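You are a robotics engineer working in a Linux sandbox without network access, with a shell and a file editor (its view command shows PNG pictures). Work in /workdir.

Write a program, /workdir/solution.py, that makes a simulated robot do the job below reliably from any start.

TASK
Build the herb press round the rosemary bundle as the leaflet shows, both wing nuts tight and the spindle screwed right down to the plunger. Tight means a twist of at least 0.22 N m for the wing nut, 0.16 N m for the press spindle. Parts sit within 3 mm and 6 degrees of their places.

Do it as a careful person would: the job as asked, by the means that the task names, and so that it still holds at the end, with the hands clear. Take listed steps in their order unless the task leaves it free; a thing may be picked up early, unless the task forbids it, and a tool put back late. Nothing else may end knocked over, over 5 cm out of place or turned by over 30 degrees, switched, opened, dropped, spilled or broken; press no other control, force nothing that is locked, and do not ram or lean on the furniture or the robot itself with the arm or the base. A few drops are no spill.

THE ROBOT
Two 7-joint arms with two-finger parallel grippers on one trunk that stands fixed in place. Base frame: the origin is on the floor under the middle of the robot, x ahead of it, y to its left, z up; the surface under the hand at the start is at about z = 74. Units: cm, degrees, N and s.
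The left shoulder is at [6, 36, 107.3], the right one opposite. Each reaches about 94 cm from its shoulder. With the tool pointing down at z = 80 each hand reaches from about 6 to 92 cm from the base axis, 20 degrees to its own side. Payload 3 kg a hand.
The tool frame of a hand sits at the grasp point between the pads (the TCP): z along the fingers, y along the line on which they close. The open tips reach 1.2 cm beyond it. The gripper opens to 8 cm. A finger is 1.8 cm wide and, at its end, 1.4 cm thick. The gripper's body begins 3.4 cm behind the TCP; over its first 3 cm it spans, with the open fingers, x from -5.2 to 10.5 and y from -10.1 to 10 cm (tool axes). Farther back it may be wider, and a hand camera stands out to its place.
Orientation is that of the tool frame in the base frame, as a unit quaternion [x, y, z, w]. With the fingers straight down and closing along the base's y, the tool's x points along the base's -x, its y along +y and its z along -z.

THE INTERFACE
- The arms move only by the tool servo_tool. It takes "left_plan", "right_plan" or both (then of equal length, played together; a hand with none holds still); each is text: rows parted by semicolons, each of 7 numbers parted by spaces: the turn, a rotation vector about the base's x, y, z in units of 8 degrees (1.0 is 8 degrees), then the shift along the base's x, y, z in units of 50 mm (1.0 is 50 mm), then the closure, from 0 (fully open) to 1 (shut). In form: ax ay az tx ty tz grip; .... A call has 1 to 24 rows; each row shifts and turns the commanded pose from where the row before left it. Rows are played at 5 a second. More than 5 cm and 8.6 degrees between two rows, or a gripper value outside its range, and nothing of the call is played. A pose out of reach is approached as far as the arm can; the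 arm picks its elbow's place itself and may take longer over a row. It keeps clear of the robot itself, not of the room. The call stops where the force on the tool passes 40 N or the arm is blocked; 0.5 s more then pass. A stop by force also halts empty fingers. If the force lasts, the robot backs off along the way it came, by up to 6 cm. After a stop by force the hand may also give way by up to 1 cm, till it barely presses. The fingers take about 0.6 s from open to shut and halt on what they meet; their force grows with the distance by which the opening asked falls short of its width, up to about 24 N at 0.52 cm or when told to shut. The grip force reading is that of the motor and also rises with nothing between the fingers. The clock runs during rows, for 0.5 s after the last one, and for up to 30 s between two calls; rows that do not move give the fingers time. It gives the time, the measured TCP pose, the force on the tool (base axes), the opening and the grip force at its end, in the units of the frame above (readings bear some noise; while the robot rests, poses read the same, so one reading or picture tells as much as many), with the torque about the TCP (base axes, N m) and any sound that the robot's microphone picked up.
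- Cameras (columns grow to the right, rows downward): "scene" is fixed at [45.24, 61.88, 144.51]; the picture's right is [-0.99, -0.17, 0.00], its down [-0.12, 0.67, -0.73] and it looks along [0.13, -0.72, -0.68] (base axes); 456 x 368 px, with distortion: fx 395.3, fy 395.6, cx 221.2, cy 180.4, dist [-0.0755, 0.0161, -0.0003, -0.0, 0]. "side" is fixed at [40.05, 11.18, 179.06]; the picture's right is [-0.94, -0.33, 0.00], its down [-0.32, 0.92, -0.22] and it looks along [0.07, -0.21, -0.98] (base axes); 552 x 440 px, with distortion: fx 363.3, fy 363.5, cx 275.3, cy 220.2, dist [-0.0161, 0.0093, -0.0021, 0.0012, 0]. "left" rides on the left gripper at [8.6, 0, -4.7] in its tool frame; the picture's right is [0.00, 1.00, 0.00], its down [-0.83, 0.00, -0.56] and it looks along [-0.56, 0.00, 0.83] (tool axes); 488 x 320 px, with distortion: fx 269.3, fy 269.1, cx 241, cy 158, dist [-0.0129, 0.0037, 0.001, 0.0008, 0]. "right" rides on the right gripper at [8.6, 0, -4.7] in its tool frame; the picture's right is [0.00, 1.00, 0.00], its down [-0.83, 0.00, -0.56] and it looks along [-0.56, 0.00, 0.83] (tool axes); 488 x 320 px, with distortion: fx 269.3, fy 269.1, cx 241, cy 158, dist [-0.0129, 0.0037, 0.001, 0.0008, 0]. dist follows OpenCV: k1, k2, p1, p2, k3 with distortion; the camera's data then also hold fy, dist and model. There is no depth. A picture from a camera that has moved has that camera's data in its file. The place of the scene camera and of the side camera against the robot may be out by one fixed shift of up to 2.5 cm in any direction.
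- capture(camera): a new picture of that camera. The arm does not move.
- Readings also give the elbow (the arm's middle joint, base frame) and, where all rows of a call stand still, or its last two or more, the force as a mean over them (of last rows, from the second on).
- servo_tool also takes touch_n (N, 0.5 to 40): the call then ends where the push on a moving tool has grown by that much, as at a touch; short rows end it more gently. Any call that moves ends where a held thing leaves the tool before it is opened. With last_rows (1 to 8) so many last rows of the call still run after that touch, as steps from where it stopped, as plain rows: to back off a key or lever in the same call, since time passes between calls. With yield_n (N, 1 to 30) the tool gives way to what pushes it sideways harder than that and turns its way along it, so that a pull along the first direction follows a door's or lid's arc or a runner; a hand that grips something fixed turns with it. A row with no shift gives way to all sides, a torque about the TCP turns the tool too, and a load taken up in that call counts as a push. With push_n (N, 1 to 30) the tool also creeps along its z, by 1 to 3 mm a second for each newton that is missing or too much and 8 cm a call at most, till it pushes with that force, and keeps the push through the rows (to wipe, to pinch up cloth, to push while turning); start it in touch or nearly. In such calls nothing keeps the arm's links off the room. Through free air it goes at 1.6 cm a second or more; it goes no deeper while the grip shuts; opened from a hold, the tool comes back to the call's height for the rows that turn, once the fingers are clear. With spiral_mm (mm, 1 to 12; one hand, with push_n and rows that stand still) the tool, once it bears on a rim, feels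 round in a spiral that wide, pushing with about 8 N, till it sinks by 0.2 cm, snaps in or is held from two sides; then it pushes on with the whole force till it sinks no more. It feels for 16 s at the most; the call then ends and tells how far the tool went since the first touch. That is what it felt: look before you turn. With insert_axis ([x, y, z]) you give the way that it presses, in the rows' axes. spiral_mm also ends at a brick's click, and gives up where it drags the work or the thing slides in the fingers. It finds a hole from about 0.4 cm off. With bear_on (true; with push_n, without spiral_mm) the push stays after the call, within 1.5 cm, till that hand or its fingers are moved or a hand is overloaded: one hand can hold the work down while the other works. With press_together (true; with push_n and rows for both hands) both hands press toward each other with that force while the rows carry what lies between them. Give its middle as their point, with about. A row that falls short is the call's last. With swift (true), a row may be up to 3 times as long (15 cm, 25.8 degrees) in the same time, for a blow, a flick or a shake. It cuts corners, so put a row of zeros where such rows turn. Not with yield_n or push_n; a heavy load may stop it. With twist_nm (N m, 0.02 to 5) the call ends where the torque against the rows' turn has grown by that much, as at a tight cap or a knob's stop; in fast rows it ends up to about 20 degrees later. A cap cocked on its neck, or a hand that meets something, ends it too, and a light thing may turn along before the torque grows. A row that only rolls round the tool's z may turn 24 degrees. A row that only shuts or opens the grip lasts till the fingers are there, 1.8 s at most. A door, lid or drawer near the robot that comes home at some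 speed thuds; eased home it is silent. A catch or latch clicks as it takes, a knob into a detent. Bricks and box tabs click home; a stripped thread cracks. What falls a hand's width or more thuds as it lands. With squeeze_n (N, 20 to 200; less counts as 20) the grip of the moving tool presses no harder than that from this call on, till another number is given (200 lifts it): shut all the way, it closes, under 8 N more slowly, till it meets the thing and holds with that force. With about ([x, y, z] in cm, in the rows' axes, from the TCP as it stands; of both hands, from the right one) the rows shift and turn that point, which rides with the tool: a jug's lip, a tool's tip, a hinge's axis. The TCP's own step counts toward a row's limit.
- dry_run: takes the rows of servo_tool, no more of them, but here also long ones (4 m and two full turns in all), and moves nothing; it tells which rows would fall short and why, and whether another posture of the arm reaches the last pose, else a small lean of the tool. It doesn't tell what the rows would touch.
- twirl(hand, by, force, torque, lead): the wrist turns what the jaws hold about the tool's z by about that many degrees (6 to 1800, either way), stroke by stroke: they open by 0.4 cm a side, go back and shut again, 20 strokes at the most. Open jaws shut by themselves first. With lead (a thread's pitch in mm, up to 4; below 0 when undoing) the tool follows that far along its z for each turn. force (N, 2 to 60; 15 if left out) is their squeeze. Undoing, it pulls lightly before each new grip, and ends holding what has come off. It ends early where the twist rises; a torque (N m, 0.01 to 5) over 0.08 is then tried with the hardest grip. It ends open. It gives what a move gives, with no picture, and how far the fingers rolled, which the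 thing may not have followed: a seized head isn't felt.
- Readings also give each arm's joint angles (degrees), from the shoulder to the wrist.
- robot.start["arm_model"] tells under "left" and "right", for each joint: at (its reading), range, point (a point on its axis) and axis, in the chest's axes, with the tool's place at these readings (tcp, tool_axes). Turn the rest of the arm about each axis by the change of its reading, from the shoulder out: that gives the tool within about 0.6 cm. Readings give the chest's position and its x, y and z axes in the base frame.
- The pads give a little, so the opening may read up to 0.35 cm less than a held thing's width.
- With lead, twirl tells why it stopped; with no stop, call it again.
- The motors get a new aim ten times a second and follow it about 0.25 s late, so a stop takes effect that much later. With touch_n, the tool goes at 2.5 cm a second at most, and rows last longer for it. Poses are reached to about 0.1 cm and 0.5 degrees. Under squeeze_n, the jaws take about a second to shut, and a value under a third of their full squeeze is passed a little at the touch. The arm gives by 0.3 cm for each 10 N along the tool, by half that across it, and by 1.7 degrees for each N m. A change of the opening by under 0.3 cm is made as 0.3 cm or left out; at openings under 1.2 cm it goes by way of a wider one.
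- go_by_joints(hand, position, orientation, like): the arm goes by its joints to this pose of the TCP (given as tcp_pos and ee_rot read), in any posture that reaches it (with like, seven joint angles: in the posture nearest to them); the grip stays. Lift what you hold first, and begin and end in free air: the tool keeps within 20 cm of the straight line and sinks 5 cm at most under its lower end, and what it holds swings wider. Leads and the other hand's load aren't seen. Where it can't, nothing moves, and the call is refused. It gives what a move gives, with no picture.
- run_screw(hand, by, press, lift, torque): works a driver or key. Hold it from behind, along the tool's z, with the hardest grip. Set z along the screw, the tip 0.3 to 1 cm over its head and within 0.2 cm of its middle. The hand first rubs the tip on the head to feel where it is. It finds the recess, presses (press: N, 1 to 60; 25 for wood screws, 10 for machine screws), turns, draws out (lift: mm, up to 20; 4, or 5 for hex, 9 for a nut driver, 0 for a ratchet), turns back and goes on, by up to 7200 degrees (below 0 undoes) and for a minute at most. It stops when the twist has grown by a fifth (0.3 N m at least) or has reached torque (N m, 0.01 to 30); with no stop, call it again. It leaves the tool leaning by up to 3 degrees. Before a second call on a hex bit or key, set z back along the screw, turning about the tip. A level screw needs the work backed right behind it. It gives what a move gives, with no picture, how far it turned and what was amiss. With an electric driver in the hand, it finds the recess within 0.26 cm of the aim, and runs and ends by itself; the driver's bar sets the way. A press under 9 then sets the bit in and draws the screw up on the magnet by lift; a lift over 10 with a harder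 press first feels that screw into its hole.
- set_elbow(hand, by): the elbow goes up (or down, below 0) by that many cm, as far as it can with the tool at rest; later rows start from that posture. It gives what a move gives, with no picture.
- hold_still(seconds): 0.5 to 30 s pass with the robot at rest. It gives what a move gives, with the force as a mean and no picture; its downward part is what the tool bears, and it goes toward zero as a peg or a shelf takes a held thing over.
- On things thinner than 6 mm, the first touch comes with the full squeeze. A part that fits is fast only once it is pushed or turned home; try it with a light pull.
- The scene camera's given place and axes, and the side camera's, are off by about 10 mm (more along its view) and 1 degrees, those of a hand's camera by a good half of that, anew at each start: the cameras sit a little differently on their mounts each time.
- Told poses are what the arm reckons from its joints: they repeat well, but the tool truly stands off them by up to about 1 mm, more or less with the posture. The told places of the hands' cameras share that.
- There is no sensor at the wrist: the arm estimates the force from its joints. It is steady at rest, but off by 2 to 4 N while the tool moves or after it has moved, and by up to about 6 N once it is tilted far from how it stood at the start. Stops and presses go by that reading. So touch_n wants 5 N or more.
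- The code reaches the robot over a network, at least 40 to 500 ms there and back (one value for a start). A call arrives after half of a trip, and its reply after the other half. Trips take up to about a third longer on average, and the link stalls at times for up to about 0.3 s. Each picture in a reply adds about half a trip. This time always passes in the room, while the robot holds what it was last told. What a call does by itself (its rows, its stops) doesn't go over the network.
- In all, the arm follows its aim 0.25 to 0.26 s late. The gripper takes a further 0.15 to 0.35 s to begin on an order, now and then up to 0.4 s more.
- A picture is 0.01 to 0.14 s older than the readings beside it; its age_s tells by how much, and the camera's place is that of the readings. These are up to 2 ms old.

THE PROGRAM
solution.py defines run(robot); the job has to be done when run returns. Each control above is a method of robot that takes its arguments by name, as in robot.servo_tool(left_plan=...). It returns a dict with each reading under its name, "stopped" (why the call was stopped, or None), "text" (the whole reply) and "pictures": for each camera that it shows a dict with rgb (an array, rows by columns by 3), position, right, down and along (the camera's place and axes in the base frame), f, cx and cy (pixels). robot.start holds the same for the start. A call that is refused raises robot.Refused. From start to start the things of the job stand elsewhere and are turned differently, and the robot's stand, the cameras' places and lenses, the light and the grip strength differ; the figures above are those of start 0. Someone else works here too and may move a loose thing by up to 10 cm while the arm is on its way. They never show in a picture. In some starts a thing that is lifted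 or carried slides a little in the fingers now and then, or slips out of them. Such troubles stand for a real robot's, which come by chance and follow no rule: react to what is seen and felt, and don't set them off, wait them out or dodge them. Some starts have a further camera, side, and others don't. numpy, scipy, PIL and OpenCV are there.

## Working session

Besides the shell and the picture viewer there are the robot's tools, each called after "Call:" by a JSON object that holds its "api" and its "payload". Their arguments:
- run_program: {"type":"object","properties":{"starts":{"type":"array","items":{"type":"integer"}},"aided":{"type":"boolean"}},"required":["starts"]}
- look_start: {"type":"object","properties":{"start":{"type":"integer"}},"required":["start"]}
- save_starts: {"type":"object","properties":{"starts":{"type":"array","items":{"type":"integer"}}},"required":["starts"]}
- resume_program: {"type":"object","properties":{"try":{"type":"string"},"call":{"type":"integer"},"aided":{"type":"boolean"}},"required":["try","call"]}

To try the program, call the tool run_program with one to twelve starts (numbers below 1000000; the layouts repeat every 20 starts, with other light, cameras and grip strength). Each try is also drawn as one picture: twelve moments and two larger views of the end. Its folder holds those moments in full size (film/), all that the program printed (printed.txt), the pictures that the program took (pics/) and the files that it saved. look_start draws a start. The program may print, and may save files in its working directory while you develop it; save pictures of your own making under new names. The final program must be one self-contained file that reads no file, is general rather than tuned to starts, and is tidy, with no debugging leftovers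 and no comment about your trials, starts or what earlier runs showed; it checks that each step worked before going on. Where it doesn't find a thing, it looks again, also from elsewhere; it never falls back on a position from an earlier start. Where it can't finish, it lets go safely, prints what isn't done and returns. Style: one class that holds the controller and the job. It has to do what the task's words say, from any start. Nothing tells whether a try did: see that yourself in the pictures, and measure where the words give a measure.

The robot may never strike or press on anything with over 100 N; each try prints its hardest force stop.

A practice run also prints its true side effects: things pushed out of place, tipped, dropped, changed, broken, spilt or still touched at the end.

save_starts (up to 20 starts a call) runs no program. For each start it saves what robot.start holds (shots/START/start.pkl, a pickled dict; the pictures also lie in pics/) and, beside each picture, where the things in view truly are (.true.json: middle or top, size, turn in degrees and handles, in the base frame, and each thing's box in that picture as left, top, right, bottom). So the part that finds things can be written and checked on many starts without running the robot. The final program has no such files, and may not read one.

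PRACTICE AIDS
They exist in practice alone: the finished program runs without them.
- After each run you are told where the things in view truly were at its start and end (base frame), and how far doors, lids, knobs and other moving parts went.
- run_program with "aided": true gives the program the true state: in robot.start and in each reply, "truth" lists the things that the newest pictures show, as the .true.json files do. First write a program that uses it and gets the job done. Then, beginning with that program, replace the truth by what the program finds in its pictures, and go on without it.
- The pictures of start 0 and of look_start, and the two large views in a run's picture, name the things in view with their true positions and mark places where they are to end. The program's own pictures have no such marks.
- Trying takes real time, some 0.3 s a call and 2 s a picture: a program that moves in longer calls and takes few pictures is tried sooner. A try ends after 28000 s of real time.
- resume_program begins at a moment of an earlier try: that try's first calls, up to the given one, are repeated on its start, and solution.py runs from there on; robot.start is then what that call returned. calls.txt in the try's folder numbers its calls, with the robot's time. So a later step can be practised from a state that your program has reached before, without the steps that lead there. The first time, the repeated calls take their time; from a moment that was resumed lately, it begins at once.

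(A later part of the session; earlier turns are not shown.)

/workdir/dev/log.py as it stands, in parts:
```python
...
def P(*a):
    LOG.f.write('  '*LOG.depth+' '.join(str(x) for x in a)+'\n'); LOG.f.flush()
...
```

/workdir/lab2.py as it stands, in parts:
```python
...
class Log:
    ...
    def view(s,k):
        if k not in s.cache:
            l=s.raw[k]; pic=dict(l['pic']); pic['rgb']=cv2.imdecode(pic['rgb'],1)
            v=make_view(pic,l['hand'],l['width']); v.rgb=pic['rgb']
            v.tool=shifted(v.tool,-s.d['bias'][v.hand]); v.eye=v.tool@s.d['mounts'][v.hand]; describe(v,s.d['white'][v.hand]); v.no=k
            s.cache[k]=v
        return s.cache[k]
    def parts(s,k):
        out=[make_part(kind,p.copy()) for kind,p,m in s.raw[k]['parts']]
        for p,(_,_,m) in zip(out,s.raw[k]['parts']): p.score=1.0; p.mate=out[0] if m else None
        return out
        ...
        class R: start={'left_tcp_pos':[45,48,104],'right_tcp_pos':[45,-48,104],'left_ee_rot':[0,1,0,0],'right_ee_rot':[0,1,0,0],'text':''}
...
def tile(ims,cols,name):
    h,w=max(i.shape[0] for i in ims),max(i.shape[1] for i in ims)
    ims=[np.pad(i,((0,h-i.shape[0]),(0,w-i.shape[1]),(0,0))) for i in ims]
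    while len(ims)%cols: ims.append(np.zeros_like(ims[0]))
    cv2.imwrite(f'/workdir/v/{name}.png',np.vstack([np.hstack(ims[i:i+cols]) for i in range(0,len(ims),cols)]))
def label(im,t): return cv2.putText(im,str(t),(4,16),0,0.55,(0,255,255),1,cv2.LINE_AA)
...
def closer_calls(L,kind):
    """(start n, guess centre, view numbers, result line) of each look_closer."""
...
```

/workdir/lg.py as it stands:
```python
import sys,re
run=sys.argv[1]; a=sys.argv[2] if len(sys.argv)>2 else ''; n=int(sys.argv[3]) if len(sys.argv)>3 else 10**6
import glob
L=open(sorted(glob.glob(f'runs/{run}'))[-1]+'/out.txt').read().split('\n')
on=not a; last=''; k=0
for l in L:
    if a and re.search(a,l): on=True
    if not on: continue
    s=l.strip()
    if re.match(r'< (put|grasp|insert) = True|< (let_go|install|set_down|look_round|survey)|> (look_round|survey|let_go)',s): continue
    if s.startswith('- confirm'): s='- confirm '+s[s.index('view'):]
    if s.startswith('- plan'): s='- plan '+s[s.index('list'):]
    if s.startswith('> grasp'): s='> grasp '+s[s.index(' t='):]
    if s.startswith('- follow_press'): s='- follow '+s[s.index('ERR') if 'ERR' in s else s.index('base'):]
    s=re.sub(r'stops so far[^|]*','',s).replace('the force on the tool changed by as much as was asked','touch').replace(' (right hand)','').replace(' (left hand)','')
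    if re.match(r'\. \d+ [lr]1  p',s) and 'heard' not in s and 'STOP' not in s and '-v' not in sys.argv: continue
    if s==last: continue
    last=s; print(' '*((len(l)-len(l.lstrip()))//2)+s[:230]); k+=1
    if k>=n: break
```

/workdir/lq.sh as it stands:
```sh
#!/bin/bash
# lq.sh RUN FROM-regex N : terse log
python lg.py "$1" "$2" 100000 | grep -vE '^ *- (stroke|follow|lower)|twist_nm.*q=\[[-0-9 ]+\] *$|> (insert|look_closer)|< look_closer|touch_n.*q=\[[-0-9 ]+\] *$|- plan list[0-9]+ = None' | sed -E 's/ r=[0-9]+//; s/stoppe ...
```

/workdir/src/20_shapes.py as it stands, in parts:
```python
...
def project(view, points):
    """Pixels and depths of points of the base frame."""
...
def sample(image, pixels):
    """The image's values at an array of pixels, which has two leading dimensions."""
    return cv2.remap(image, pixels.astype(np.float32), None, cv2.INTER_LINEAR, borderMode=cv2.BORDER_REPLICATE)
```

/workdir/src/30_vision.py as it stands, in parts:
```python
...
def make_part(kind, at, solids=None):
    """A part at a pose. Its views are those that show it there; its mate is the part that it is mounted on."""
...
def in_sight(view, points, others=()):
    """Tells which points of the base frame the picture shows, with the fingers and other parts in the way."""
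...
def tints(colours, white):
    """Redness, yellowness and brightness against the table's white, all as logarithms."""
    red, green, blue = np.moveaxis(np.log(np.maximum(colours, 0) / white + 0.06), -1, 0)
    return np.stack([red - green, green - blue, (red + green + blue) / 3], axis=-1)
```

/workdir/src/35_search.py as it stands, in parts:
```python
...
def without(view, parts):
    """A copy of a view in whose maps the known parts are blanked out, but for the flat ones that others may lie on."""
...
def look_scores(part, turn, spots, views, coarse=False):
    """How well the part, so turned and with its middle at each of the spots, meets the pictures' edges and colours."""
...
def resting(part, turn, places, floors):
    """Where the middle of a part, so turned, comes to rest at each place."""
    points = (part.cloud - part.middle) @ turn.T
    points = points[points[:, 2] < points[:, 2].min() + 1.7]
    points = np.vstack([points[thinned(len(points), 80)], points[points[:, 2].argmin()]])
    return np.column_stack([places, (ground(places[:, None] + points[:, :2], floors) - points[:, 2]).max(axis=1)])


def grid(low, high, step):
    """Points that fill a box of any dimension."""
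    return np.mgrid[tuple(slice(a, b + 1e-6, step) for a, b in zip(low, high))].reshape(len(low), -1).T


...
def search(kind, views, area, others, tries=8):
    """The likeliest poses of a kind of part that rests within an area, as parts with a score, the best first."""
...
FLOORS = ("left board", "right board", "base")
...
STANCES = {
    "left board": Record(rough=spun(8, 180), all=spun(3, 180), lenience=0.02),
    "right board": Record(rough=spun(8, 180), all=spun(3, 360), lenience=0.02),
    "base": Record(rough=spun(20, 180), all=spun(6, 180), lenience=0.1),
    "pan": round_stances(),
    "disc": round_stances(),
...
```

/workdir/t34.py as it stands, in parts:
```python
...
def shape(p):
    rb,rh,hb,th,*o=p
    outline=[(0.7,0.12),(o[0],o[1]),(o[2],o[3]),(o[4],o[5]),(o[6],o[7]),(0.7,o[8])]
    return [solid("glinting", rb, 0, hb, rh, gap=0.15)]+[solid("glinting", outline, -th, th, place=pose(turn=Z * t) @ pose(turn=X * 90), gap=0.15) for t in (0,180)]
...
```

```bash
cd /workdir && sed -n 1,22p runs/021_start218/out.txt | cut -c1-150; ./lq.sh 021_start207 'install sleeve' 50 200
```

```text
> first_look t=0.0 n=0 r=0
  > survey <function HerbPress.first_look.<locals>.take at 0x7fe22683ba60> t=0.0 n=0 r=0
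    . 1 l1  p=[48.31, 4.72, 101.95] F=[0.1, 0.1, -0.1] M=0.0 w=7.99 g=0.1 q=[9 127 0 53 37]  
    . 2 r1  p=[52.29, -34.03, 108.37] F=[-0.1, -0.1, 0.0] M=-0.01 w=7.99 g=0.1 q=[-1 133 0 62 2]  
  < survey = list16 
< first_look = None 
    base [68.63 -13.66 81.45] tilt 0.0 sc 0.97 ERR [0.03 -0.06 -0.05] ttilt 0 yaw 38/38
    left board [63.37 19.52 74.40] tilt 0.0 sc 1.06
    right board [65.72 -41.85 76.15] tilt 0.0 sc 0.59
    pan [76.04 9.65 76.32] tilt 0.0 sc 0.94 ERR [0.04 0.05 -0.08] ttilt 0 yaw -53/85
    disc [53.65 31.81 75.82] tilt 0.0 sc 1.17 ERR [-0.05 0.01 0.02] ttilt 0 yaw 9/-114
    bundle [63.55 17.33 77.29] tilt 0.0 sc 0.89 ERR [-0.05 0.03 -0.01] ttilt 0 yaw -1/-40
    plunger [66.23 10.46 76.50] tilt 0.0 sc 1.14 ERR [0.03 0.06 -0.00] ttilt 0 yaw -7/-91
    tube [54.28 33.81 77.80] tilt 18.2 sc 0.36 ERR [-7.42 6.41 -0.00] ttilt 0 yaw -180/-172
    sleeve [72.61 -39.53 80.30] tilt 0.0 sc 1.18 ERR [0.01 -0.13 0.00] ttilt 0 yaw -38/-87
    sleeve [72.19 -32.53 80.30] tilt 0.0 sc 1.16 ERR [-0.01 -0.03 -0.00] ttilt 0 yaw -0/-87
    crossbar [49.83 -47.76 75.51] tilt 10.2 sc 1.04 ERR [0.03 -0.06 -0.09] ttilt 11 yaw 106/106
    spindle [66.15 -50.19 76.27] tilt 76.8 sc 0.82 ERR [0.15 -0.09 -0.23] ttilt 78 yaw 178/-94
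    nut [60.23 -40.01 75.62] tilt 90.6 sc 0.54 ERR [0.03 -0.01 0.02] ttilt 90 yaw 105/105
    nut [53.49 -29.41 75.63] tilt 88.5 sc 0.50 ERR [-0.01 -0.01 0.03] ttilt 90 yaw 160/161
> bring_base_near t=37.2 n=27 r=380
  - wanted_shift  = [-2.00 3.00 0.00] 
> install sleeve [77.70 -23.22 80.32] tilt 0.0 sc 1.30 ERR [-0.00 -0.02 0.02] ttilt 0 yaw -15/-84 on base [-7.8 0.0 1.6] t=319.6 n=183
 - plan list81 = way(r [77.7 -23.2 84.0] lean 0 roll 5 str 64 glean 0 at [0.0 0.0 9.2] cost 0.6)
 > grasp  t=325.1 n=186
  - confirm view56 = True sleeve [77.69 -23.22 80.30] tilt 0.0 sc 1.30 ERR [-0.01 -0.02 0.00] ttilt 0 yaw -15/-84 rate 0.75
  . 191 r1 {'squeeze_n': 200} p=[77.67, -23.24, 84.02] F=[-0.7, 1.1, 0.0] M=0.12 w=1.89 g=22.7 q=[25 80 -24 54 -38]
 - measure_load view57 = True sleeve [77.72 -23.22 86.32] tilt 0.0 sc 1.30 ERR [0.02 0.08 0.02] ttilt 0 yaw -15/-84 held [-0.00 0.00 9.20] ax [-0.00 -0.00 -1.00] 1.42 []
 > put on base [-7.8 0.0 1.6] t=337.7 n=193
  . 195 r12  p=[68.53, -13.84, 100.7] F=[-0.4, 1.5, 0.3] M=0.1 w=0.0 g=17.0 q=[34 96 -17 62 -33] STOP heard: thud | the held thing left the tool
 < put = False
 > find sleeve [68.56 -13.85 97.01] tilt 0.2 sc 0.00 ERR [-8.34 2.45 16.71] ttilt 0 yaw -12/-84 t=340.3 n=196
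 < find = None sleeve [61.24 -13.81 75.71] tilt 90.2 sc 1.00 ERR [0.04 -0.01 0.01] ttilt 90 yaw 15/-165
 > find sleeve [61.24 -13.81 75.71] tilt 90.2 sc 0.00 ERR [0.04 -0.01 0.01] ttilt 90 yaw 15/-165 t=374.1 n=214
 < find = None sleeve [61.26 -13.79 75.67] tilt 90.2 sc 1.00 ERR [0.06 0.01 -0.03] ttilt 90 yaw 15/-165
 > find sleeve [61.26 -13.79 75.67] tilt 90.2 sc 0.00 ERR [0.06 0.01 -0.03] ttilt 90 yaw 15/-165 t=384.9 n=220
 < find = None sleeve [61.26 -13.82 75.70] tilt 90.2 sc 1.00 ERR [0.06 -0.02 0.00] ttilt 90 yaw 15/-165
Traceback (most recent call last):
 File "solution.py", line 1710, in g
  try: return f(self)
        ~^^^^^^
 File "solution.py", line 1601, in build
  self.install(max(loose, key=lambda part: part.score + 0.2 * part.pose[2, 2]), target)
  ~~~~~~~~~~~~^^^^^^^^^^^^^^^^^^^^^^^^^^^^^^^^^^^^^^^^^^^^^^^^^^^^^^^^^^^^^^^^^^^^^^^^^
 File "solution.py", line 1657, in g
  try: r=f(self,*a,**k)
     ~^^^^^^^^^^^^^
 File "solution.py", line 1472, in install
  self.carry(part, target)
  ~~~~~~~~~~^^^^^^^^^^^^^^
 File "solution.py", line 1454, in carry
  raise RuntimeError(f"no hand can get at the {part.kind}")
RuntimeError: no hand can get at the sleeve

end 401.7 real 992 ['sleeve', 'sleeve', 'crossbar', 'nut', 'nut', 'spindle']
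```

```bash
cd /workdir && ./lq.sh 021_start209 'install nut' 48 200
```

```text
> install nut [61.84 -36.85 75.65] tilt 89.6 sc 0.59 ERR [0.14 0.15 0.05] ttilt 90 yaw -136/-136 on base [-7.8 0.0 14.8] t=313.2 n=186
 > find nut [61.84 -36.85 75.65] tilt 89.6 sc 0.59 ERR [0.14 0.15 0.05] ttilt 90 yaw -136/-136 t=313.2 n=186
 < find = None nut [61.65 -37.04 75.63] tilt 88.4 sc 1.00 ERR [-0.05 -0.04 0.03] ttilt 90 yaw -137/-136
 - plan list17 = way(r [61.4 -36.8 76.3] lean 18 roll -99 str 44 glean 70 at [0.0 0.0 1.4] cost 2.3)
 > grasp  t=323.6 n=194
  - confirm view51 = True nut [61.65 -37.03 75.61] tilt 88.6 sc 1.00 ERR [-0.05 -0.03 0.01] ttilt 90 yaw -137/-136 rate 1.07
  . 199 r1 {'squeeze_n': 200} p=[61.45, -36.79, 76.25] F=[1.1, 0.9, 0.2] M=-0.01 w=3.74 g=40.8 q=[-1 126 -60 14 100]
 - measure_load view52 = True nut [61.61 -37.06 81.60] tilt 88.7 sc 1.00 ERR [-0.09 -0.06 -0.00] ttilt 90 yaw -137/-136 held [-1.11 0.00 1.08] ax [0.94 0.00 -0.34] 1.15 []
 > put on right board [7.1 2.1 4.3] t=339.5 n=201
  - measure_load view53 = True nut [63.13 -39.39 81.89] tilt 0.1 sc 1.00 ERR [-0.07 -0.09 -0.01] ttilt 1 yaw 148/149 held [-1.11 0.00 1.08] ax [0.94 0.00 -0.34] 1.18 []
    . 208 r5 {'touch_n': 6} p=[63.05, -40.31, 79.78] F=[3.0, 1.1, 1.9] M=0.31 w=3.74 g=41.1 q=[35 110 50 58 37] STOP touch;
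  - confirm view54 = True nut [63.17 -39.73 79.38] tilt 0.0 sc 1.00 ERR [-0.03 -0.03 -0.02] ttilt 0 yaw 149/149 rate 1.11
 - plan list2 = way(r [63.2 -39.7 79.8] lean 0 roll -72 str 49 glean 0 at [0.0 0.0 1.6] cost 0.4)
 > grasp  t=354.1 n=214
  - confirm view55 = True nut [63.15 -39.73 79.38] tilt 0.0 sc 1.00 ERR [-0.05 -0.03 -0.02] ttilt 0 yaw 149/149 rate 1.1
  . 218 r10 {'touch_n': 9} p=[63.28, -39.68, 80.54] F=[1.3, 0.4, 0.8] M=0.09 w=3.99 g=0.1 q=[16 121 -16 30 39] STOP touch;
 < grasp = False
 > find nut [63.15 -39.73 79.38] tilt 0.0 sc 0.00 ERR [-0.05 -0.03 -0.02] ttilt 0 yaw 149/149 t=364.9 n=219
 < find = None nut [63.20 -39.72 79.34] tilt 0.0 sc 1.00 ERR [0.00 -0.02 -0.06] ttilt 0 yaw 149/149
 - plan list2 = way(r [63.2 -39.7 79.8] lean 0 roll -72 str 49 glean 0 at [0.0 0.0 1.6] cost 1.6)
 > grasp  t=372.9 n=227
  - confirm view59 = True nut [63.20 -39.73 79.35] tilt 0.0 sc 1.00 ERR [-0.00 -0.03 -0.05] ttilt 0 yaw 149/149 rate 1.14
  . 231 r10 {'touch_n': 9} p=[63.26, -39.68, 80.43] F=[2.5, 0.2, 0.2] M=0.11 w=3.99 g=0.0 q=[14 121 -14 30 37] STOP touch;
 < grasp = False
 > find nut [63.20 -39.73 79.35] tilt 0.0 sc 0.00 ERR [-0.00 -0.03 -0.05] ttilt 0 yaw 149/149 t=385.0 n=232
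 < find = None nut [63.18 -39.72 79.34] tilt 0.0 sc 1.00 ERR [-0.02 -0.02 -0.06] ttilt 0 yaw 149/149
 - plan list2 = way(r [63.2 -39.7 79.8] lean 0 roll -72 str 49 glean 0 at [0.0 0.0 1.6] cost 2.6)
 > grasp  t=393.1 n=240
  - confirm view63 = True nut [63.18 -39.73 79.34] tilt 0.0 sc 1.00 ERR [-0.02 -0.03 -0.06] ttilt 0 yaw 149/149 rate 1.19
  . 244 r10 {'touch_n': 9} p=[63.24, -39.72, 80.42] F=[2.0, 0.3, 2.7] M=0.05 w=3.99 g=0.1 q=[14 122 -13 29 36] STOP touch;
 < grasp = False
 > find nut [63.18 -39.73 79.34] tilt 0.0 sc 0.00 ERR [-0.02 -0.03 -0.06] ttilt 0 yaw 149/149 t=405.2 n=245
 < find = None nut [63.20 -39.73 79.35] tilt 0.0 sc 1.00 ERR [-0.00 -0.03 -0.05] ttilt 0 yaw 149/149
 - plan list2 = way(r [63.2 -39.7 79.8] lean 0 roll -72 str 49 glean 0 at [0.0 0.0 1.6] cost 3.5)
 > grasp  t=413.4 n=253
  - confirm view67 = True nut [63.20 -39.73 79.35] tilt 0.0 sc 1.00 ERR [-0.00 -0.03 -0.05] ttilt 0 yaw 149/149 rate 1.17
  . 257 r10 {'touch_n': 9} p=[63.21, -39.76, 80.4] F=[1.2, -0.5, 2.3] M=0.16 w=3.99 g=0.0 q=[12 121 -12 30 35] STOP touch;
 < grasp = False
 > find nut [63.20 -39.73 79.35] tilt 0.0 sc 0.00 ERR [-0.00 -0.03 -0.05] ttilt 0 yaw 149/149 t=425.4 n=258
 < find = None nut [63.21 -39.74 79.35] tilt 0.0 sc 1.00 ERR [0.01 -0.04 -0.05] ttilt 0 yaw 149/149
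 - plan list2 = way(r [63.2 -39.7 79.8] lean 0 roll -72 str 49 glean 0 at [0.0 0.0 1.6] cost 4.5)
 > grasp  t=433.7 n=266
  - confirm view71 = True nut [63.20 -39.74 79.35] tilt 0.0 sc 1.00 ERR [0.00 -0.04 -0.05] ttilt 0 yaw 149/149 rate 1.19
  . 270 r10 {'touch_n': 9} p=[63.27, -39.66, 80.44] F=[1.6, 0.0, 0.5] M=0.07 w=3.99 g=0.2 q=[11 121 -12 29 35] STOP touch;
 < grasp = False
 > find nut [63.20 -39.74 79.35] tilt 0.0 sc 0.00 ERR [0.00 -0.04 -0.05] ttilt 0 yaw 149/149 t=446.2 n=271
 < find = None nut [63.19 -39.74 79.36] tilt 0.0 sc 1.00 ERR [-0.01 -0.04 -0.04] ttilt 0 yaw 149/149
 - plan list2 = way(r [63.2 -39.7 79.8] lean 0 roll -72 str 49 glean 0 at [0.0 0.0 1.6] cost 5.5)
```

```bash
cd /workdir && grep -n "install nut" runs/021_start215/out.txt | cut -c1-60; ./lq.sh 021_start215 'install nut.*on base \[7.8' 26 200; echo; ./lq.sh 021_start205 'install nut.*on base \[7.8' 16 200
```

```text
257:> install nut [71.48 -13.86 75.54] tilt 88.5 sc 0.54 ERR
411:> install nut [66.62 -19.19 75.59] tilt 88.0 sc 0.54 ERR
> install nut [66.62 -19.19 75.59] tilt 88.0 sc 0.54 ERR [-0.08 -0.09 -0.01] ttilt 90 yaw 83/83 on base [7.8 0.0 14.8] t=577.6 n=329
 > find nut [66.62 -19.19 75.59] tilt 88.0 sc 0.54 ERR [-0.08 -0.09 -0.01] ttilt 90 yaw 83/83 t=577.6 n=329
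 < find = None nut [66.67 -19.19 75.59] tilt 88.2 sc 1.00 ERR [-0.03 -0.09 -0.01] ttilt 90 yaw 83/83
 - plan list53 = way(r [67.0 -19.2 76.3] lean 18 roll 117 str 61 glean 70 at [0.0 0.0 1.4] cost 2.4)
 > grasp  t=594.1 n=338
  - confirm view72 = True nut [66.67 -19.18 75.58] tilt 88.9 sc 1.00 ERR [-0.03 -0.08 -0.02] ttilt 90 yaw 83/83 rate 1.03
  . 343 r1 {'squeeze_n': 200} p=[66.99, -19.17, 76.22] F=[-0.7, 0.9, 1.9] M=-0.14 w=3.72 g=41.0 q=[28 88 -18 61 -149]
 - measure_load view73 = True nut [66.63 -19.12 81.55] tilt 88.7 sc 1.00 ERR [-0.07 -0.12 -0.05] ttilt 90 yaw 83/83 held [-1.10 0.00 1.11] ax [0.94 -0.00 -0.34] 1.20 []
 > put on right board [7.1 2.1 4.3] t=609.0 n=345
  - measure_load view74 = True nut [77.10 -29.41 81.80] tilt 0.0 sc 1.00 ERR [-0.00 -0.01 0.10] ttilt 2 yaw 23/23 held [-1.10 0.00 1.11] ax [0.94 -0.00 -0.34] 1.21 []
  . 354 r5  p=[76.61, -22.4, 82.65] F=[1.7, 0.5, 0.1] M=-0.25 w=5.03 g=0.1 q=[-9 48 -53 94 -54] STOP the right forearm leant on something, up to 21 N | | the arm was blocked; the commanded pose is now
  - confirm view75 = True nut [77.02 -29.28 79.38] tilt 0.0 sc 1.00 ERR [-0.08 -0.08 -0.02] ttilt 0 yaw 22/22 rate 1.02
 - plan list1 = way(r [77.0 -29.3 79.8] lean 0 roll -29 str 63 glean 0 at [0.0 0.0 1.6] cost 10.3)
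 > grasp  t=625.4 n=358
 < grasp = False
 - plan list1 = way(r [77.0 -29.3 79.8] lean 0 roll -29 str 63 glean 0 at [0.0 0.0 1.6] cost 20.3)
 > grasp  t=631.1 n=361
  - confirm view76 = True nut [76.98 -29.32 79.38] tilt 0.0 sc 1.00 ERR [-0.12 -0.12 -0.02] ttilt 0 yaw 22/22 rate 1.11
  . 366 r1 {'squeeze_n': 200} p=[76.99, -29.36, 79.84] F=[-1.2, 0.8, 0.0] M=-0.07 w=1.6 g=41.1 q=[7 85 -7 46 -13]  
 - measure_load view77 = True nut [77.03 -29.40 85.33] tilt 0.1 sc 1.00 ERR [-0.07 -0.10 -0.07] ttilt 0 yaw 22/22 held [0.00 -0.00 1.55] ax [0.00 0.00 -1.00] 1.02 []
 > put on right board [7.1 2.1 4.3] t=641.0 n=368
  - measure_load view78 = True nut [76.93 -28.97 81.86] tilt 0.2 sc 1.00 ERR [-0.07 -0.07 -0.04] ttilt 0 yaw 23/23 held [0.00 -0.00 1.55] ax [0.00 0.00 -1.00] 1.12 []
  - confirm view79 = True nut [76.83 -29.01 79.38] tilt 0.0 sc 1.00 ERR [-0.17 -0.11 -0.02] ttilt 0 yaw 23/23 rate 1.07
 - plan list1 = way(r [76.8 -29.0 79.8] lean 0 roll -28 str 63 glean 0 at [0.0 0.0 1.6] cost 20.3)
 > grasp  t=651.6 n=380
  - confirm view80 = True nut [76.86 -29.00 79.38] tilt 0.0 sc 1.00 ERR [-0.14 -0.10 -0.02] ttilt 0 yaw 23/23 rate 1.11

> install nut [54.75 -39.53 75.69] tilt 89.0 sc 0.55 ERR [-0.05 -0.23 0.09] ttilt 90 yaw -100/-101 on base [7.8 0.0 14.8] t=516.7 n=286
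 > find nut [54.75 -39.53 75.69] tilt 89.0 sc 0.55 ERR [-0.05 -0.23 0.09] ttilt 90 yaw -100/-101 t=516.7 n=286
 < find = None nut [54.81 -39.33 75.63] tilt 90.3 sc 1.00 ERR [0.01 -0.03 0.03] ttilt 90 yaw -101/-101
 - plan list48 = way(r [54.5 -39.3 76.3] lean 20 roll -53 str 36 glean 70 at [0.0 0.0 1.4] cost 2.6)
 > grasp  t=533.7 n=295
  - confirm view64 = True nut [54.81 -39.32 75.64] tilt 90.5 sc 1.00 ERR [0.01 -0.02 0.04] ttilt 90 yaw -101/-101 rate 1.07
  . 300 r1 {'squeeze_n': 200} p=[54.48, -39.25, 76.31] F=[1.6, 0.2, 1.6] M=0.03 w=3.72 g=41.9 q=[-32 142 -49 -20 57]
 - measure_load view65 = True nut [54.78 -39.34 81.56] tilt 90.3 sc 1.00 ERR [-0.02 0.06 0.06] ttilt 90 yaw -101/-100 held [-1.09 0.00 1.07] ax [0.94 0.00 -0.34] 1.22 []
 > put on right board [8.9 2.1 4.3] t=549.0 n=302
  - measure_load view66 = True nut [63.43 -50.89 81.87] tilt 0.2 sc 1.00 ERR [0.03 0.01 -0.03] ttilt 1 yaw -12/-11 held [-1.09 0.00 1.07] ax [0.94 0.00 -0.34] 1.13 []
    . 310 r5 {'touch_n': 6} p=[63.8, -50.24, 79.78] F=[-0.5, 0.2, 0.4] M=0.06 w=3.72 g=41.7 q=[11 83 -61 98 -31] STOP touch;
  - confirm view67 = True nut [63.52 -50.82 79.38] tilt 0.0 sc 1.00 ERR [0.12 -0.02 -0.02] ttilt 0 yaw -11/-10 rate 1.02
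 > find nut [63.52 -50.82 79.38] tilt 0.0 sc 0.00 ERR [0.12 -0.02 -0.02] ttilt 0 yaw -11/-10 t=566.0 n=314
 < find = None nut [63.47 -50.83 79.41] tilt 0.0 sc 1.00 ERR [0.07 -0.03 0.01] ttilt 0 yaw 169/-10
 > find nut [63.47 -50.83 79.41] tilt 0.0 sc 0.00 ERR [0.07 -0.03 0.01] ttilt 0 yaw 169/-10 t=578.6 n=319
 < find = None nut [63.48 -50.85 79.42] tilt 0.0 sc 1.00 ERR [0.08 -0.05 0.02] ttilt 0 yaw -10/-10
```

```bash
cd /workdir && ./lq.sh 021_start219 'install nut.*on base \[7.8' 40 200 | head -40; sed -n 7,21p runs/021_start219/out.txt | grep nut | cut -c1-150
```

```text
> install nut [61.77 -37.69 74.92] tilt 63.1 sc 0.29 ERR [-0.53 -31.59 0.12] ttilt 90 yaw 168/-159 on base [7.8 0.0 14.8] t=589.1 n=336
 > find nut [61.77 -37.69 74.92] tilt 63.1 sc 0.29 ERR [-0.53 -31.59 0.12] ttilt 90 yaw 168/-159 t=589.1 n=336
 < find = None nut [62.83 -37.52 76.55] tilt 87.8 sc 1.00 ERR [0.53 -31.42 1.75] ttilt 90 yaw -135/-159
 - plan list6 = way(r [62.7 -37.4 76.9] lean 35 roll 66 str 59 glean -123 at [0.0 0.0 1.2] cost 7.8)
 > grasp  t=607.0 n=344
  - confirm view78 = False nut [62.83 -37.52 76.55] tilt 87.8 sc 1.00 ERR [0.53 -31.42 1.75] ttilt 90 yaw -135/-159 rate 0.42
 < grasp = False
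 > find nut [62.83 -37.52 76.55] tilt 87.8 sc 0.00 ERR [0.53 -31.42 1.75] ttilt 90 yaw -135/-159 t=612.9 n=346
 < find = None nut [62.95 -37.37 76.27] tilt 84.7 sc 1.00 ERR [0.65 -31.27 1.47] ttilt 90 yaw -140/-159
 - plan list6 = way(r [62.9 -37.3 75.5] lean 5 roll 52 str 51 glean -90 at [0.0 0.0 1.2] cost 10.0)
 > grasp  t=626.5 n=354
  - confirm view82 = False nut [62.95 -37.37 76.27] tilt 84.7 sc 1.00 ERR [0.65 -31.27 1.47] ttilt 90 yaw -140/-159 rate 0.44
 < grasp = False
 > find nut [62.95 -37.37 76.27] tilt 84.7 sc 0.00 ERR [0.65 -31.27 1.47] ttilt 90 yaw -140/-159 t=632.8 n=356
 < find = None nut [62.28 -37.19 74.71] tilt 81.3 sc 1.00 ERR [-0.02 -31.09 -0.09] ttilt 90 yaw 156/-159
 - plan list6 = way(r [62.3 -37.1 75.5] lean 9 roll 49 str 48 glean -90 at [0.0 0.0 1.2] cost 7.7)
 > grasp  t=644.8 n=363
  - confirm view86 = True nut [62.27 -37.17 74.81] tilt 79.6 sc 1.00 ERR [-0.03 -31.07 0.01] ttilt 90 yaw 153/-159 rate 0.59
  . 368 r1 {'squeeze_n': 200} p=[62.25, -37.02, 75.59] F=[0.6, -1.3, -1.4] M=0.06 w=2.03 g=37.8 q=[18 124 -0 18 -93]
 - measure_load view87 = True nut [61.93 -35.18 80.70] tilt 29.4 sc 1.00 ERR [-0.47 -29.38 5.90] ttilt 90 yaw -43/-163 held [-0.99 0.09 2.10] ax [-0.62 0.08 -0.78] 0.93 [0.93]
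 > set_down t=659.1 n=370
  > put on right board [10.0 -9.5 0.8] t=659.1 n=370
   - measure_load view88 = True nut [55.87 -31.06 78.91] tilt 29.8 sc 1.00 ERR [-6.53 -25.26 4.11] ttilt 90 yaw -44/-163 held [-0.99 0.09 2.10] ax [-0.62 0.08 -0.78] 0.91 []
   - confirm view89 = False nut [56.01 -31.01 76.15] tilt 29.7 sc 1.00 ERR [-6.39 -25.21 1.35] ttilt 90 yaw -43/-163 rate 0.17
 > find nut [56.01 -31.01 76.15] tilt 29.7 sc 0.00 ERR [-6.39 -25.21 1.35] ttilt 90 yaw -43/-163 t=670.8 n=380
    . 444 elbow right [9.7, -40.42, 139.4] q=[-125 14 138 129 -8 67 23] t=798.8 ['right hand out of reach, approached as far as the arm can: row 1']
   . 487 l19  p=[67.06, 13.58, 100.38] F=[-0.5, -2.0, -0.4] M=0.08 w=8.0 g=0.0 q=[48 103 -20 56 -58]  right hand out of reach, approached as far as the arm can: row 18 (row 18: joint 1, 7 at its end (
    . 506 elbow left [32.72, 36.59, 126.12] q=[-5 40 12 84 6 46 -53] t=924.7 ['left hand out of reach, approached as far as the arm can: row 1']
 < find = None nut [88.83 17.22 77.23] tilt 88.3 sc 1.00 ERR [26.43 23.02 2.43] ttilt 90 yaw 122/-163
 > find nut [88.83 17.22 77.23] tilt 88.3 sc 0.00 ERR [26.43 23.02 2.43] ttilt 90 yaw 122/-163 t=957.2 n=522
 < find = None nut [96.71 7.55 76.21] tilt 82.6 sc 1.00 ERR [34.31 13.35 1.41] ttilt 90 yaw -20/-163
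 > find nut [96.71 7.55 76.21] tilt 82.6 sc 0.00 ERR [34.31 13.35 1.41] ttilt 90 yaw -20/-163 t=1014.8 n=548
 < find = None nut [96.69 7.34 75.57] tilt 81.6 sc 1.00 ERR [34.29 13.14 0.77] ttilt 90 yaw -28/-163
Traceback (most recent call last):
 File "solution.py", line 1710, in g
  try: return f(self)
        ~^^^^^^
 File "solution.py", line 1601, in build
  self.install(max(loose, key=lambda part: part.score + 0.2 * part.pose[2, 2]), target)
  ~~~~~~~~~~~~^^^^^^^^^^^^^^^^^^^^^^^^^^^^^^^^^^^^^^^^^^^^^^^^^^^^^^^^^^^^^^^^^^^^^^^^^
```

```bash
cd /workdir && cat > t42.py <<'E'
from lab2 import *
def crops(L,ks,pt,r=4,size=190):
    ims=[]
    for k in ks:
        v=L.view(k); u,d=project(v,np.array([pt],float))
        if not in_sight(v,np.array([pt],float))[0]: continue
        h=v.focal[0]*r/d[0]
        M=np.array([[2*h/size,0,u[0,0]-h],[0,2*h/size,u[0,1]-h]])
        im=cv2.warpAffine((255*(v.rgb[:,:,::-1]/255.)**0.75).astype(np.uint8),M,(size,size),flags=cv2.INTER_CUBIC|cv2.WARP_INVERSE_MAP)[::-1,::-1].copy()
        ims.append(label(im,f'{k} {v.hand[0]} d{d[0]:.0f}'))
    return ims
if __name__=='__main__':
    rows=[]
    for run,pt,r in (('021_start219',(62.3,-6.1,74.8),5),('021_start219',(60.1,-22.8,75.6),5),('021_start218',(61.7,27.4,77.8),7)):
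        ims=crops(Log(run),range(16),pt,r)[:8]; rows+=ims+[np.zeros_like(ims[0])]*(8-len(ims))
    tile(rows,8,'a')
E
python t42.py
```

```text
(no output)
```

View /workdir/v/a.png

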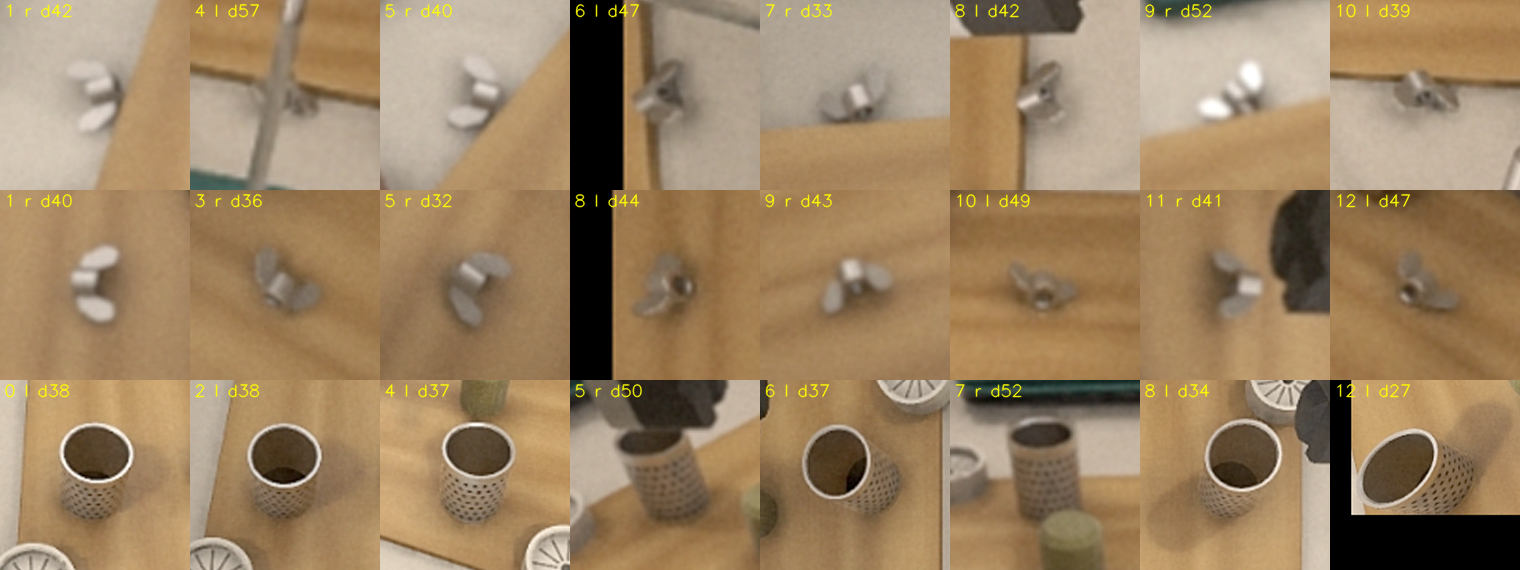

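```bash
cd /workdir && python - <<'E'
import re,glob,numpy as np,collections
T=collections.defaultdict(list);F=collections.defaultdict(list)
for f in glob.glob('runs/0[12][189]_*/out.txt'):
    for l in open(f):
        m=re.search(r'< look_closer = (\w+) .* sc (\S+) ERR \[(\S+) (\S+) (\S+)\]',l)
        if m:
            e=np.linalg.norm([float(m.group(i)) for i in (3,4,5)])
            (T if e<0.6 else F)[m.group(1)].append(float(m.group(2)))
for k in T: print(k,'true',len(T[k]),np.round(np.percentile(T[k],[0,2,10,50]),2),'false',len(F[k]),np.round(sorted(F[k])[::-1][:12],2))
print('survey')
T=collections.defaultdict(list);F=collections.defaultdict(list)
for f in glob.glob('runs/0[12][189]_*/out.txt'):
    for l in open(f).readlines()[:24]:
        m=re.search(r'^    (\w+) .* sc (\S+) ERR \[(\S+) (\S+) (\S+)\]',l)
        if m:
            e=np.linalg.norm([float(m.group(i)) for i in (3,4,5)])
            s=float(m.group(2))/(0.6 if m.group(1)=='nut' else 1)
            (T if e<0.8 else F)[m.group(1)].append(s if e<0.8 else (round(s,2),f[5:17]))
for k in T: print(k,'true',len(T[k]),np.round(np.percentile(T[k],[0,10,50]),2),'false',F[k])
E
```

```text
nut true 115 [0.6  0.79 0.86 0.98] false 43 [0.86 0.84 0.83 0.81 0.79 0.76 0.75 0.72 0.71 0.7  0.7  0.62]
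spindle true 29 [0.74 0.76 0.8  0.92] false 16 [0.61 0.53 0.52 0.51 0.5  0.48 0.46 0.46 0.46 0.45 0.45 0.44]
bundle true 9 [0.78 0.78 0.8  0.88] false 0 []
plunger true 1 [1.21 1.21 1.21 1.21] false 1 [0.04]
pan true 1 [0.94 0.94 0.94 0.94] false 1 [0.11]
tube true 4 [0.89 0.89 0.91 0.99] false 2 [0.91 0.28]
sleeve true 4 [1.12 1.13 1.15 1.23] false 2 [0.54 0.47]
crossbar true 1 [1.23 1.23 1.23 1.23] false 0 []
disc true 4 [1.13 1.13 1.14 1.17] false 1 [0.06]
survey
base true 26 [0.91 0.94 1.  ] false []
pan true 26 [0.82 0.88 0.98] false []
disc true 26 [0.98 1.06 1.1 ] false []
bundle true 26 [0.65 0.77 0.86] false []
plunger true 26 [0.98 1.04 1.15] false []
tube true 25 [0.77 0.82 0.9 ] false [(0.36, '021_start218')]
sleeve true 52 [1.13 1.17 1.26] false []
crossbar true 26 [0.99 1.07 1.14] false []
spindle true 26 [0.7  0.77 0.82] false []
nut true 49 [0.68 0.81 0.92] false [(0.83, '019_start119'), (0.6, '021_start219'), (0.48, '021_start219')]
```

```bash
cd /workdir && cat > t43.py <<'E'
from lab2 import *
ims=[]
for d in sorted(glob.glob('runs/0[12][189]_*')):
    if not os.path.exists(d+'/log.pkl'): continue
    lines=open(d+'/out.txt').read()
    if not any(float(m.group(1))>0.6 and np.linalg.norm([float(m.group(i)) for i in (2,3,4)])>0.6 for m in re.finditer(r'< look_closer = nut .* sc (\S+) ERR \[(\S+) (\S+) (\S+)\]',lines)): continue
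    L=Log(os.path.basename(d))
    for n,g,ks,res in closer_calls(L,'nut'):
        m=re.search(r'nut \[(\S+) (\S+) (\S+)\].* sc (\S+) ERR \[(\S+) (\S+) (\S+)\]',res)
        if not m: continue
        v=[float(x) for x in m.groups()]
        if v[3]>0.6 and np.linalg.norm(v[4:])>0.6:
            print(d[5:],n,ks,res[16:90])
            from t42 import crops
            ims+=crops(L,ks,v[:3],5,170)[1:2]
tile(ims,7,'a')
E
python t43.py
```

```text
019_start110 312 [86, 87, 88] nut [81.74 -46.23 75.53] tilt 16.8 sc 0.75 ERR [0.14 0.37 -0.57] ttilt 28 
019_start112 224 [59, 60, 61] nut [64.16 -46.06 74.51] tilt 96.1 sc 0.62 ERR [0.46 0.04 -1.09] ttilt 122
021_start208 285 [81, 82, 83] nut [68.92 -48.03 77.41] tilt 95.1 sc 0.86 ERR [7.92 -1.63 1.81] ttilt 90 
021_start214 237 [62, 63, 64] nut [67.29 -38.37 75.58] tilt 89.8 sc 0.72 ERR [0.09 -0.97 -0.02] ttilt 90
021_start214 397 [89, 90, 91] nut [70.03 -41.39 77.07] tilt 94.7 sc 0.84 ERR [3.53 -4.19 1.47] ttilt 90 
021_start214 445 [106, 107, 108] nut [68.79 -41.72 75.08] tilt 86.1 sc 0.83 ERR [1.39 -6.42 -0.52] ttilt 90
021_start214 451 [109, 110, 111] nut [69.40 -41.55 74.63] tilt 93.4 sc 0.76 ERR [2.00 -6.25 -0.97] ttilt 90
021_start219 336 [75, 76, 77] nut [62.83 -37.52 76.55] tilt 87.8 sc 0.70 ERR [0.53 -31.42 1.75] ttilt 90
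021_start219 346 [79, 80, 81] nut [62.95 -37.37 76.27] tilt 84.7 sc 0.71 ERR [0.65 -31.27 1.47] ttilt 90
021_start219 356 [83, 84, 85] nut [62.28 -37.19 74.71] tilt 81.3 sc 0.70 ERR [-0.02 -31.09 -0.09] ttilt 
021_start219 546 [176] nut [96.71 7.55 76.21] tilt 82.6 sc 0.81 ERR [34.31 13.35 1.41] ttilt 90 y
021_start219 548 [177] nut [96.69 7.34 75.57] tilt 81.6 sc 0.79 ERR [34.29 13.14 0.77] ttilt 90 y
```

View /workdir/v/a.png

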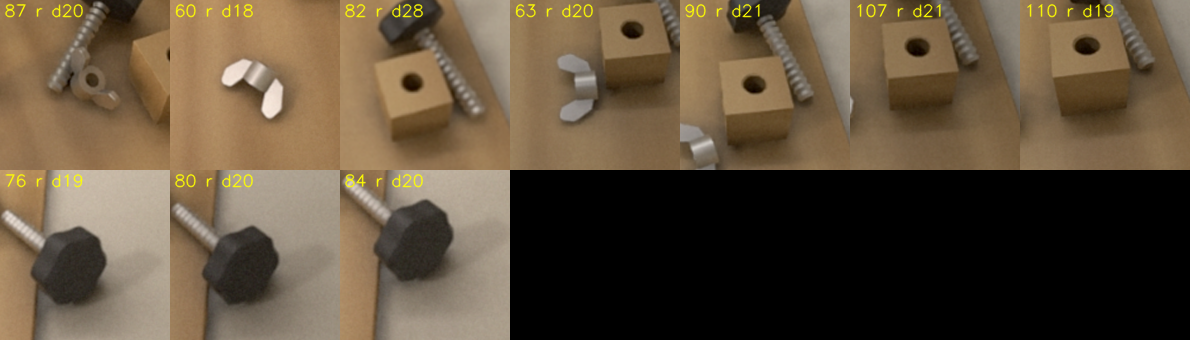

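```bash
cd /workdir && cat > t44.py <<'E'
# rank of the true nut / tube among the rough peaks of a wide search, for variants of the likeness maps
from lab2 import *
import lab2
from multiprocessing import Pool
def variants(view,white):
    shades=tints(view.image,white); out={}
    lk={n:view.likeness[n]/255. for n in view.likeness}
    out['old']=lk['glinting']
    small=np.uint8(np.clip(view.image[::2,::2],0,255))
    for k in (21,31):
        back=cv2.resize(cv2.medianBlur(small,k),view.image.shape[1::-1]).astype(np.float32)
        d=shades-tints(back,white)
        fg=np.sqrt(((d/np.float32((0.09,0.14,0.22)))**2).sum(axis=2))
        fg=np.clip(fg-0.25,0,1)
        out[f'fg{k}']=fg*(0.3+0.7*lk['steel'])
        if k==21:
            out['fgs']=fg*(0.1+0.9*lk['steel'])
            out['mix']=np.sqrt(out['fg21']*out['old'])
            out['avg']=(out['fgs']+out['old'])/2
    return out
def one(d):
    L=Log(os.path.basename(d))
    if len(L.raw)<17 or not L.raw[16]['parts']: return []
    views=[L.view(k) for k in range(16)]; parts=L.parts(16)
    T={}
    for k in range(16):
        for t in L.raw[k]['truth'] or []:
            if t['name']=='wing nut': T[tuple(np.round(t['centre'],0))]=np.array(t['centre'])
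    T=list(T.values()); others=[p for p in parts if p.kind!='nut']
    floors=[p for p in others if p.kind in FLOORS]; blanked=[without(v,others) for v in views]
    V=[variants(v,L.d['white'][v.hand]) for v in views]; part=make_part('nut',np.eye(4)); st=STANCES['nut']
    places=grid((44,-58),(90,20),0.8); res={}
    for name in V[0]:
        for b,x in zip(blanked,V): b.likeness={**b.likeness,'glinting':np.uint8(255*x[name]+0.5)}
        rough=np.zeros(len(places))
        for turn in st.rough:
            e,c=look_scores(part,turn,resting(part,turn,places,floors),blanked)
            rough=np.maximum(rough,(np.maximum(e,0)+st.lenience)*c)
        true=[rough[np.linalg.norm(places-t[:2],axis=1)<1.5].max() for t in T]
        for t in T: rough[np.linalg.norm(places-t[:2],axis=1)<3.5]=0
        peaks=[]
        for _ in range(30):
            i=rough.argmax(); peaks.append(rough[i]); rough[np.linalg.norm(places-places[i],axis=1)<2.5]=0
        res[name]=(sum(np.array(peaks)>min(true)),min(true)/peaks[0])
    print(d[5:],' '.join(f'{n}:{r}/{q:.2f}' for n,(r,q) in res.items()),flush=True)
    return [res]
if __name__=='__main__':
    ds=[d for d in sorted(glob.glob('runs/0[12][189]_*')) if os.path.exists(d+'/log.pkl')]
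    with Pool(2) as P: R=sum(P.map(one,ds,1),[])
    for n in R[0]: print(n,np.round(np.percentile([r[n][1] for r in R],[0,10,50]),2))
E
time OMP_NUM_THREADS=1 python t44.py
```

```text
018_start106 old:10/0.61 fg21:2/0.81 fgs:3/0.72 mix:3/0.82 avg:4/0.76 fg31:19/0.46
018_start116 old:8/0.76 fg21:2/0.76 fgs:2/0.70 mix:2/0.89 avg:3/0.81 fg31:10/0.61
019_start103 old:5/0.72 fg21:5/0.45 fgs:5/0.43 mix:4/0.61 avg:5/0.61 fg31:15/0.46
019_start101 old:19/0.72 fg21:3/0.70 fgs:4/0.64 mix:2/0.73 avg:4/0.68 fg31:4/0.58
019_start107 old:2/0.91 fg21:4/0.91 fgs:5/0.86 mix:0/1.22 avg:0/1.07 fg31:10/0.69
019_start108 old:16/0.73 fg21:1/0.90 fgs:1/0.80 mix:1/0.90 avg:4/0.84 fg31:4/0.80
019_start109 old:11/0.71 fg21:1/0.66 fgs:1/0.61 mix:1/0.72 avg:1/0.66 fg31:2/0.61
019_start110 old:7/0.64 fg21:7/0.65 fgs:9/0.58 mix:3/0.83 avg:6/0.72 fg31:17/0.50
019_start112 old:3/0.79 fg21:0/1.20 fgs:0/1.08 mix:0/1.10 avg:1/0.93 fg31:1/0.84
019_start113 old:12/0.83 fg21:1/0.87 fgs:1/0.78 mix:1/0.96 avg:2/0.88 fg31:2/0.65
019_start117 old:15/0.64 fg21:1/0.82 fgs:2/0.83 mix:2/0.81 avg:5/0.78 fg31:4/0.70
019_start119 old:9/0.59 fg21:7/0.56 fgs:8/0.55 mix:7/0.60 avg:8/0.64 fg31:16/0.51
019_start5002 old:26/0.45 fg21:5/0.56 fgs:5/0.49 mix:5/0.52 avg:6/0.47 fg31:6/0.48
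019_start5011 old:15/0.55 fg21:0/1.03 fgs:1/0.95 mix:1/0.97 avg:1/0.77 fg31:2/0.90
021_start200 old:3/0.89 fg21:0/1.29 fgs:0/1.22 mix:0/1.18 avg:0/1.04 fg31:0/1.18
021_start201 old:23/0.67 fg21:3/0.76 fgs:4/0.68 mix:2/0.78 avg:7/0.70 fg31:6/0.61
021_start203 old:7/0.60 fg21:11/0.44 fgs:13/0.42 mix:5/0.52 avg:6/0.51 fg31:17/0.43
021_start205 old:30/0.57 fg21:5/0.62 fgs:11/0.51 mix:6/0.63 avg:22/0.55 fg31:14/0.58
021_start207 old:2/0.91 fg21:6/0.87 fgs:6/0.84 mix:0/1.13 avg:0/1.11 fg31:11/0.70
021_start208 old:11/0.73 fg21:1/1.00 fgs:1/0.90 mix:0/1.00 avg:3/0.77 fg31:2/0.79
021_start209 old:13/0.82 fg21:1/0.72 fgs:1/0.67 mix:1/0.82 avg:1/0.75 fg31:2/0.62
021_start210 old:4/0.75 fg21:5/0.55 fgs:7/0.49 mix:3/0.69 avg:4/0.62 fg31:13/0.48
021_start214 old:12/0.68 fg21:4/0.69 fgs:5/0.61 mix:3/0.72 avg:4/0.66 fg31:10/0.66
021_start215 old:3/0.53 fg21:4/0.59 fgs:8/0.53 mix:4/0.75 avg:4/0.63 fg31:12/0.48
021_start218 old:5/0.82 fg21:4/0.65 fgs:5/0.62 mix:3/0.76 avg:3/0.77 fg31:8/0.60
021_start219 old:8/0.56 fg21:8/0.51 fgs:8/0.49 mix:7/0.54 avg:7/0.57 fg31:14/0.43multiprocessing.pool.RemoteTraceback: 
"""
Traceback (most recent call last):
  File "/workdir/t44.py", line 22, in one
    L=Log(os.path.basename(d))
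  File "/workdir/lab2.py", line 9, in __init__
    s.d=pickle.load(open(s.dir+'/log.pkl','rb')); s.raw=s.d['views']; s.cache={}
                                                        ~~~^^^^^^^^^
TypeError: list indices must be integers or slices, not str
"""

The above exception was the direct cause of the following exception:

Traceback (most recent call last):
  File "/workdir/t44.py", line 49, in <module>
    with Pool(2) as P: R=sum(P.map(one,ds,1),[])
                             ~~~~~^^^^^^^^^^
TypeError: list indices must be integers or slices, not str

real	3m42.193s
user	7m12.255s
sys	0m3.214s
```

```bash
cd /workdir && cat > t45.py <<'E'
from t44 import *
from t42 import crops
rows=[]
for run in ('021_start219','021_start203','019_start5002','019_start119','021_start205'):
    L=Log(run); views=[L.view(k) for k in range(16)]; parts=L.parts(16)
    others=[p for p in parts if p.kind!='nut']
    floors=[p for p in others if p.kind in FLOORS]; blanked=[without(v,others) for v in views]
    part=make_part('nut',np.eye(4)); st=STANCES['nut']; places=grid((44,-58),(90,20),0.8)
    for b,v in zip(blanked,views): b.likeness={**b.likeness,'glinting':np.uint8(255*variants(v,L.d['white'][v.hand])['mix']+0.5)}
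    rough=np.zeros(len(places))
    for turn in st.rough:
        e,c=look_scores(part,turn,resting(part,turn,places,floors),blanked)
        rough=np.maximum(rough,(np.maximum(e,0)+st.lenience)*c)
    for _ in range(9):
        i=rough.argmax(); pt=[*places[i],75.3]; val=rough[i]; rough[np.linalg.norm(places-places[i],axis=1)<2.5]=0
        ks=[k for k in range(16) if in_sight(views[k],np.array([pt]))[0] and sample(blanked[k].free,project(views[k],np.array([[pt]]))[0])[0,0]>0.5]
        k=max(ks,key=lambda k:sample(blanked[k].likeness['glinting'],project(views[k],np.array([[pt]]))[0])[0,0]) if ks else None
        im=crops(L,[k],pt,6,160)[0] if ks else np.zeros((160,160,3),np.uint8)
        rows.append(cv2.putText(im,f'{pt[0]:.0f},{pt[1]:.0f} n{len(ks)} {val:.2f}',(2,154),0,0.5,(0,0,255),1,cv2.LINE_AA))
tile(rows,9,'a')
E
python t45.py
```

```text
(no output)
```

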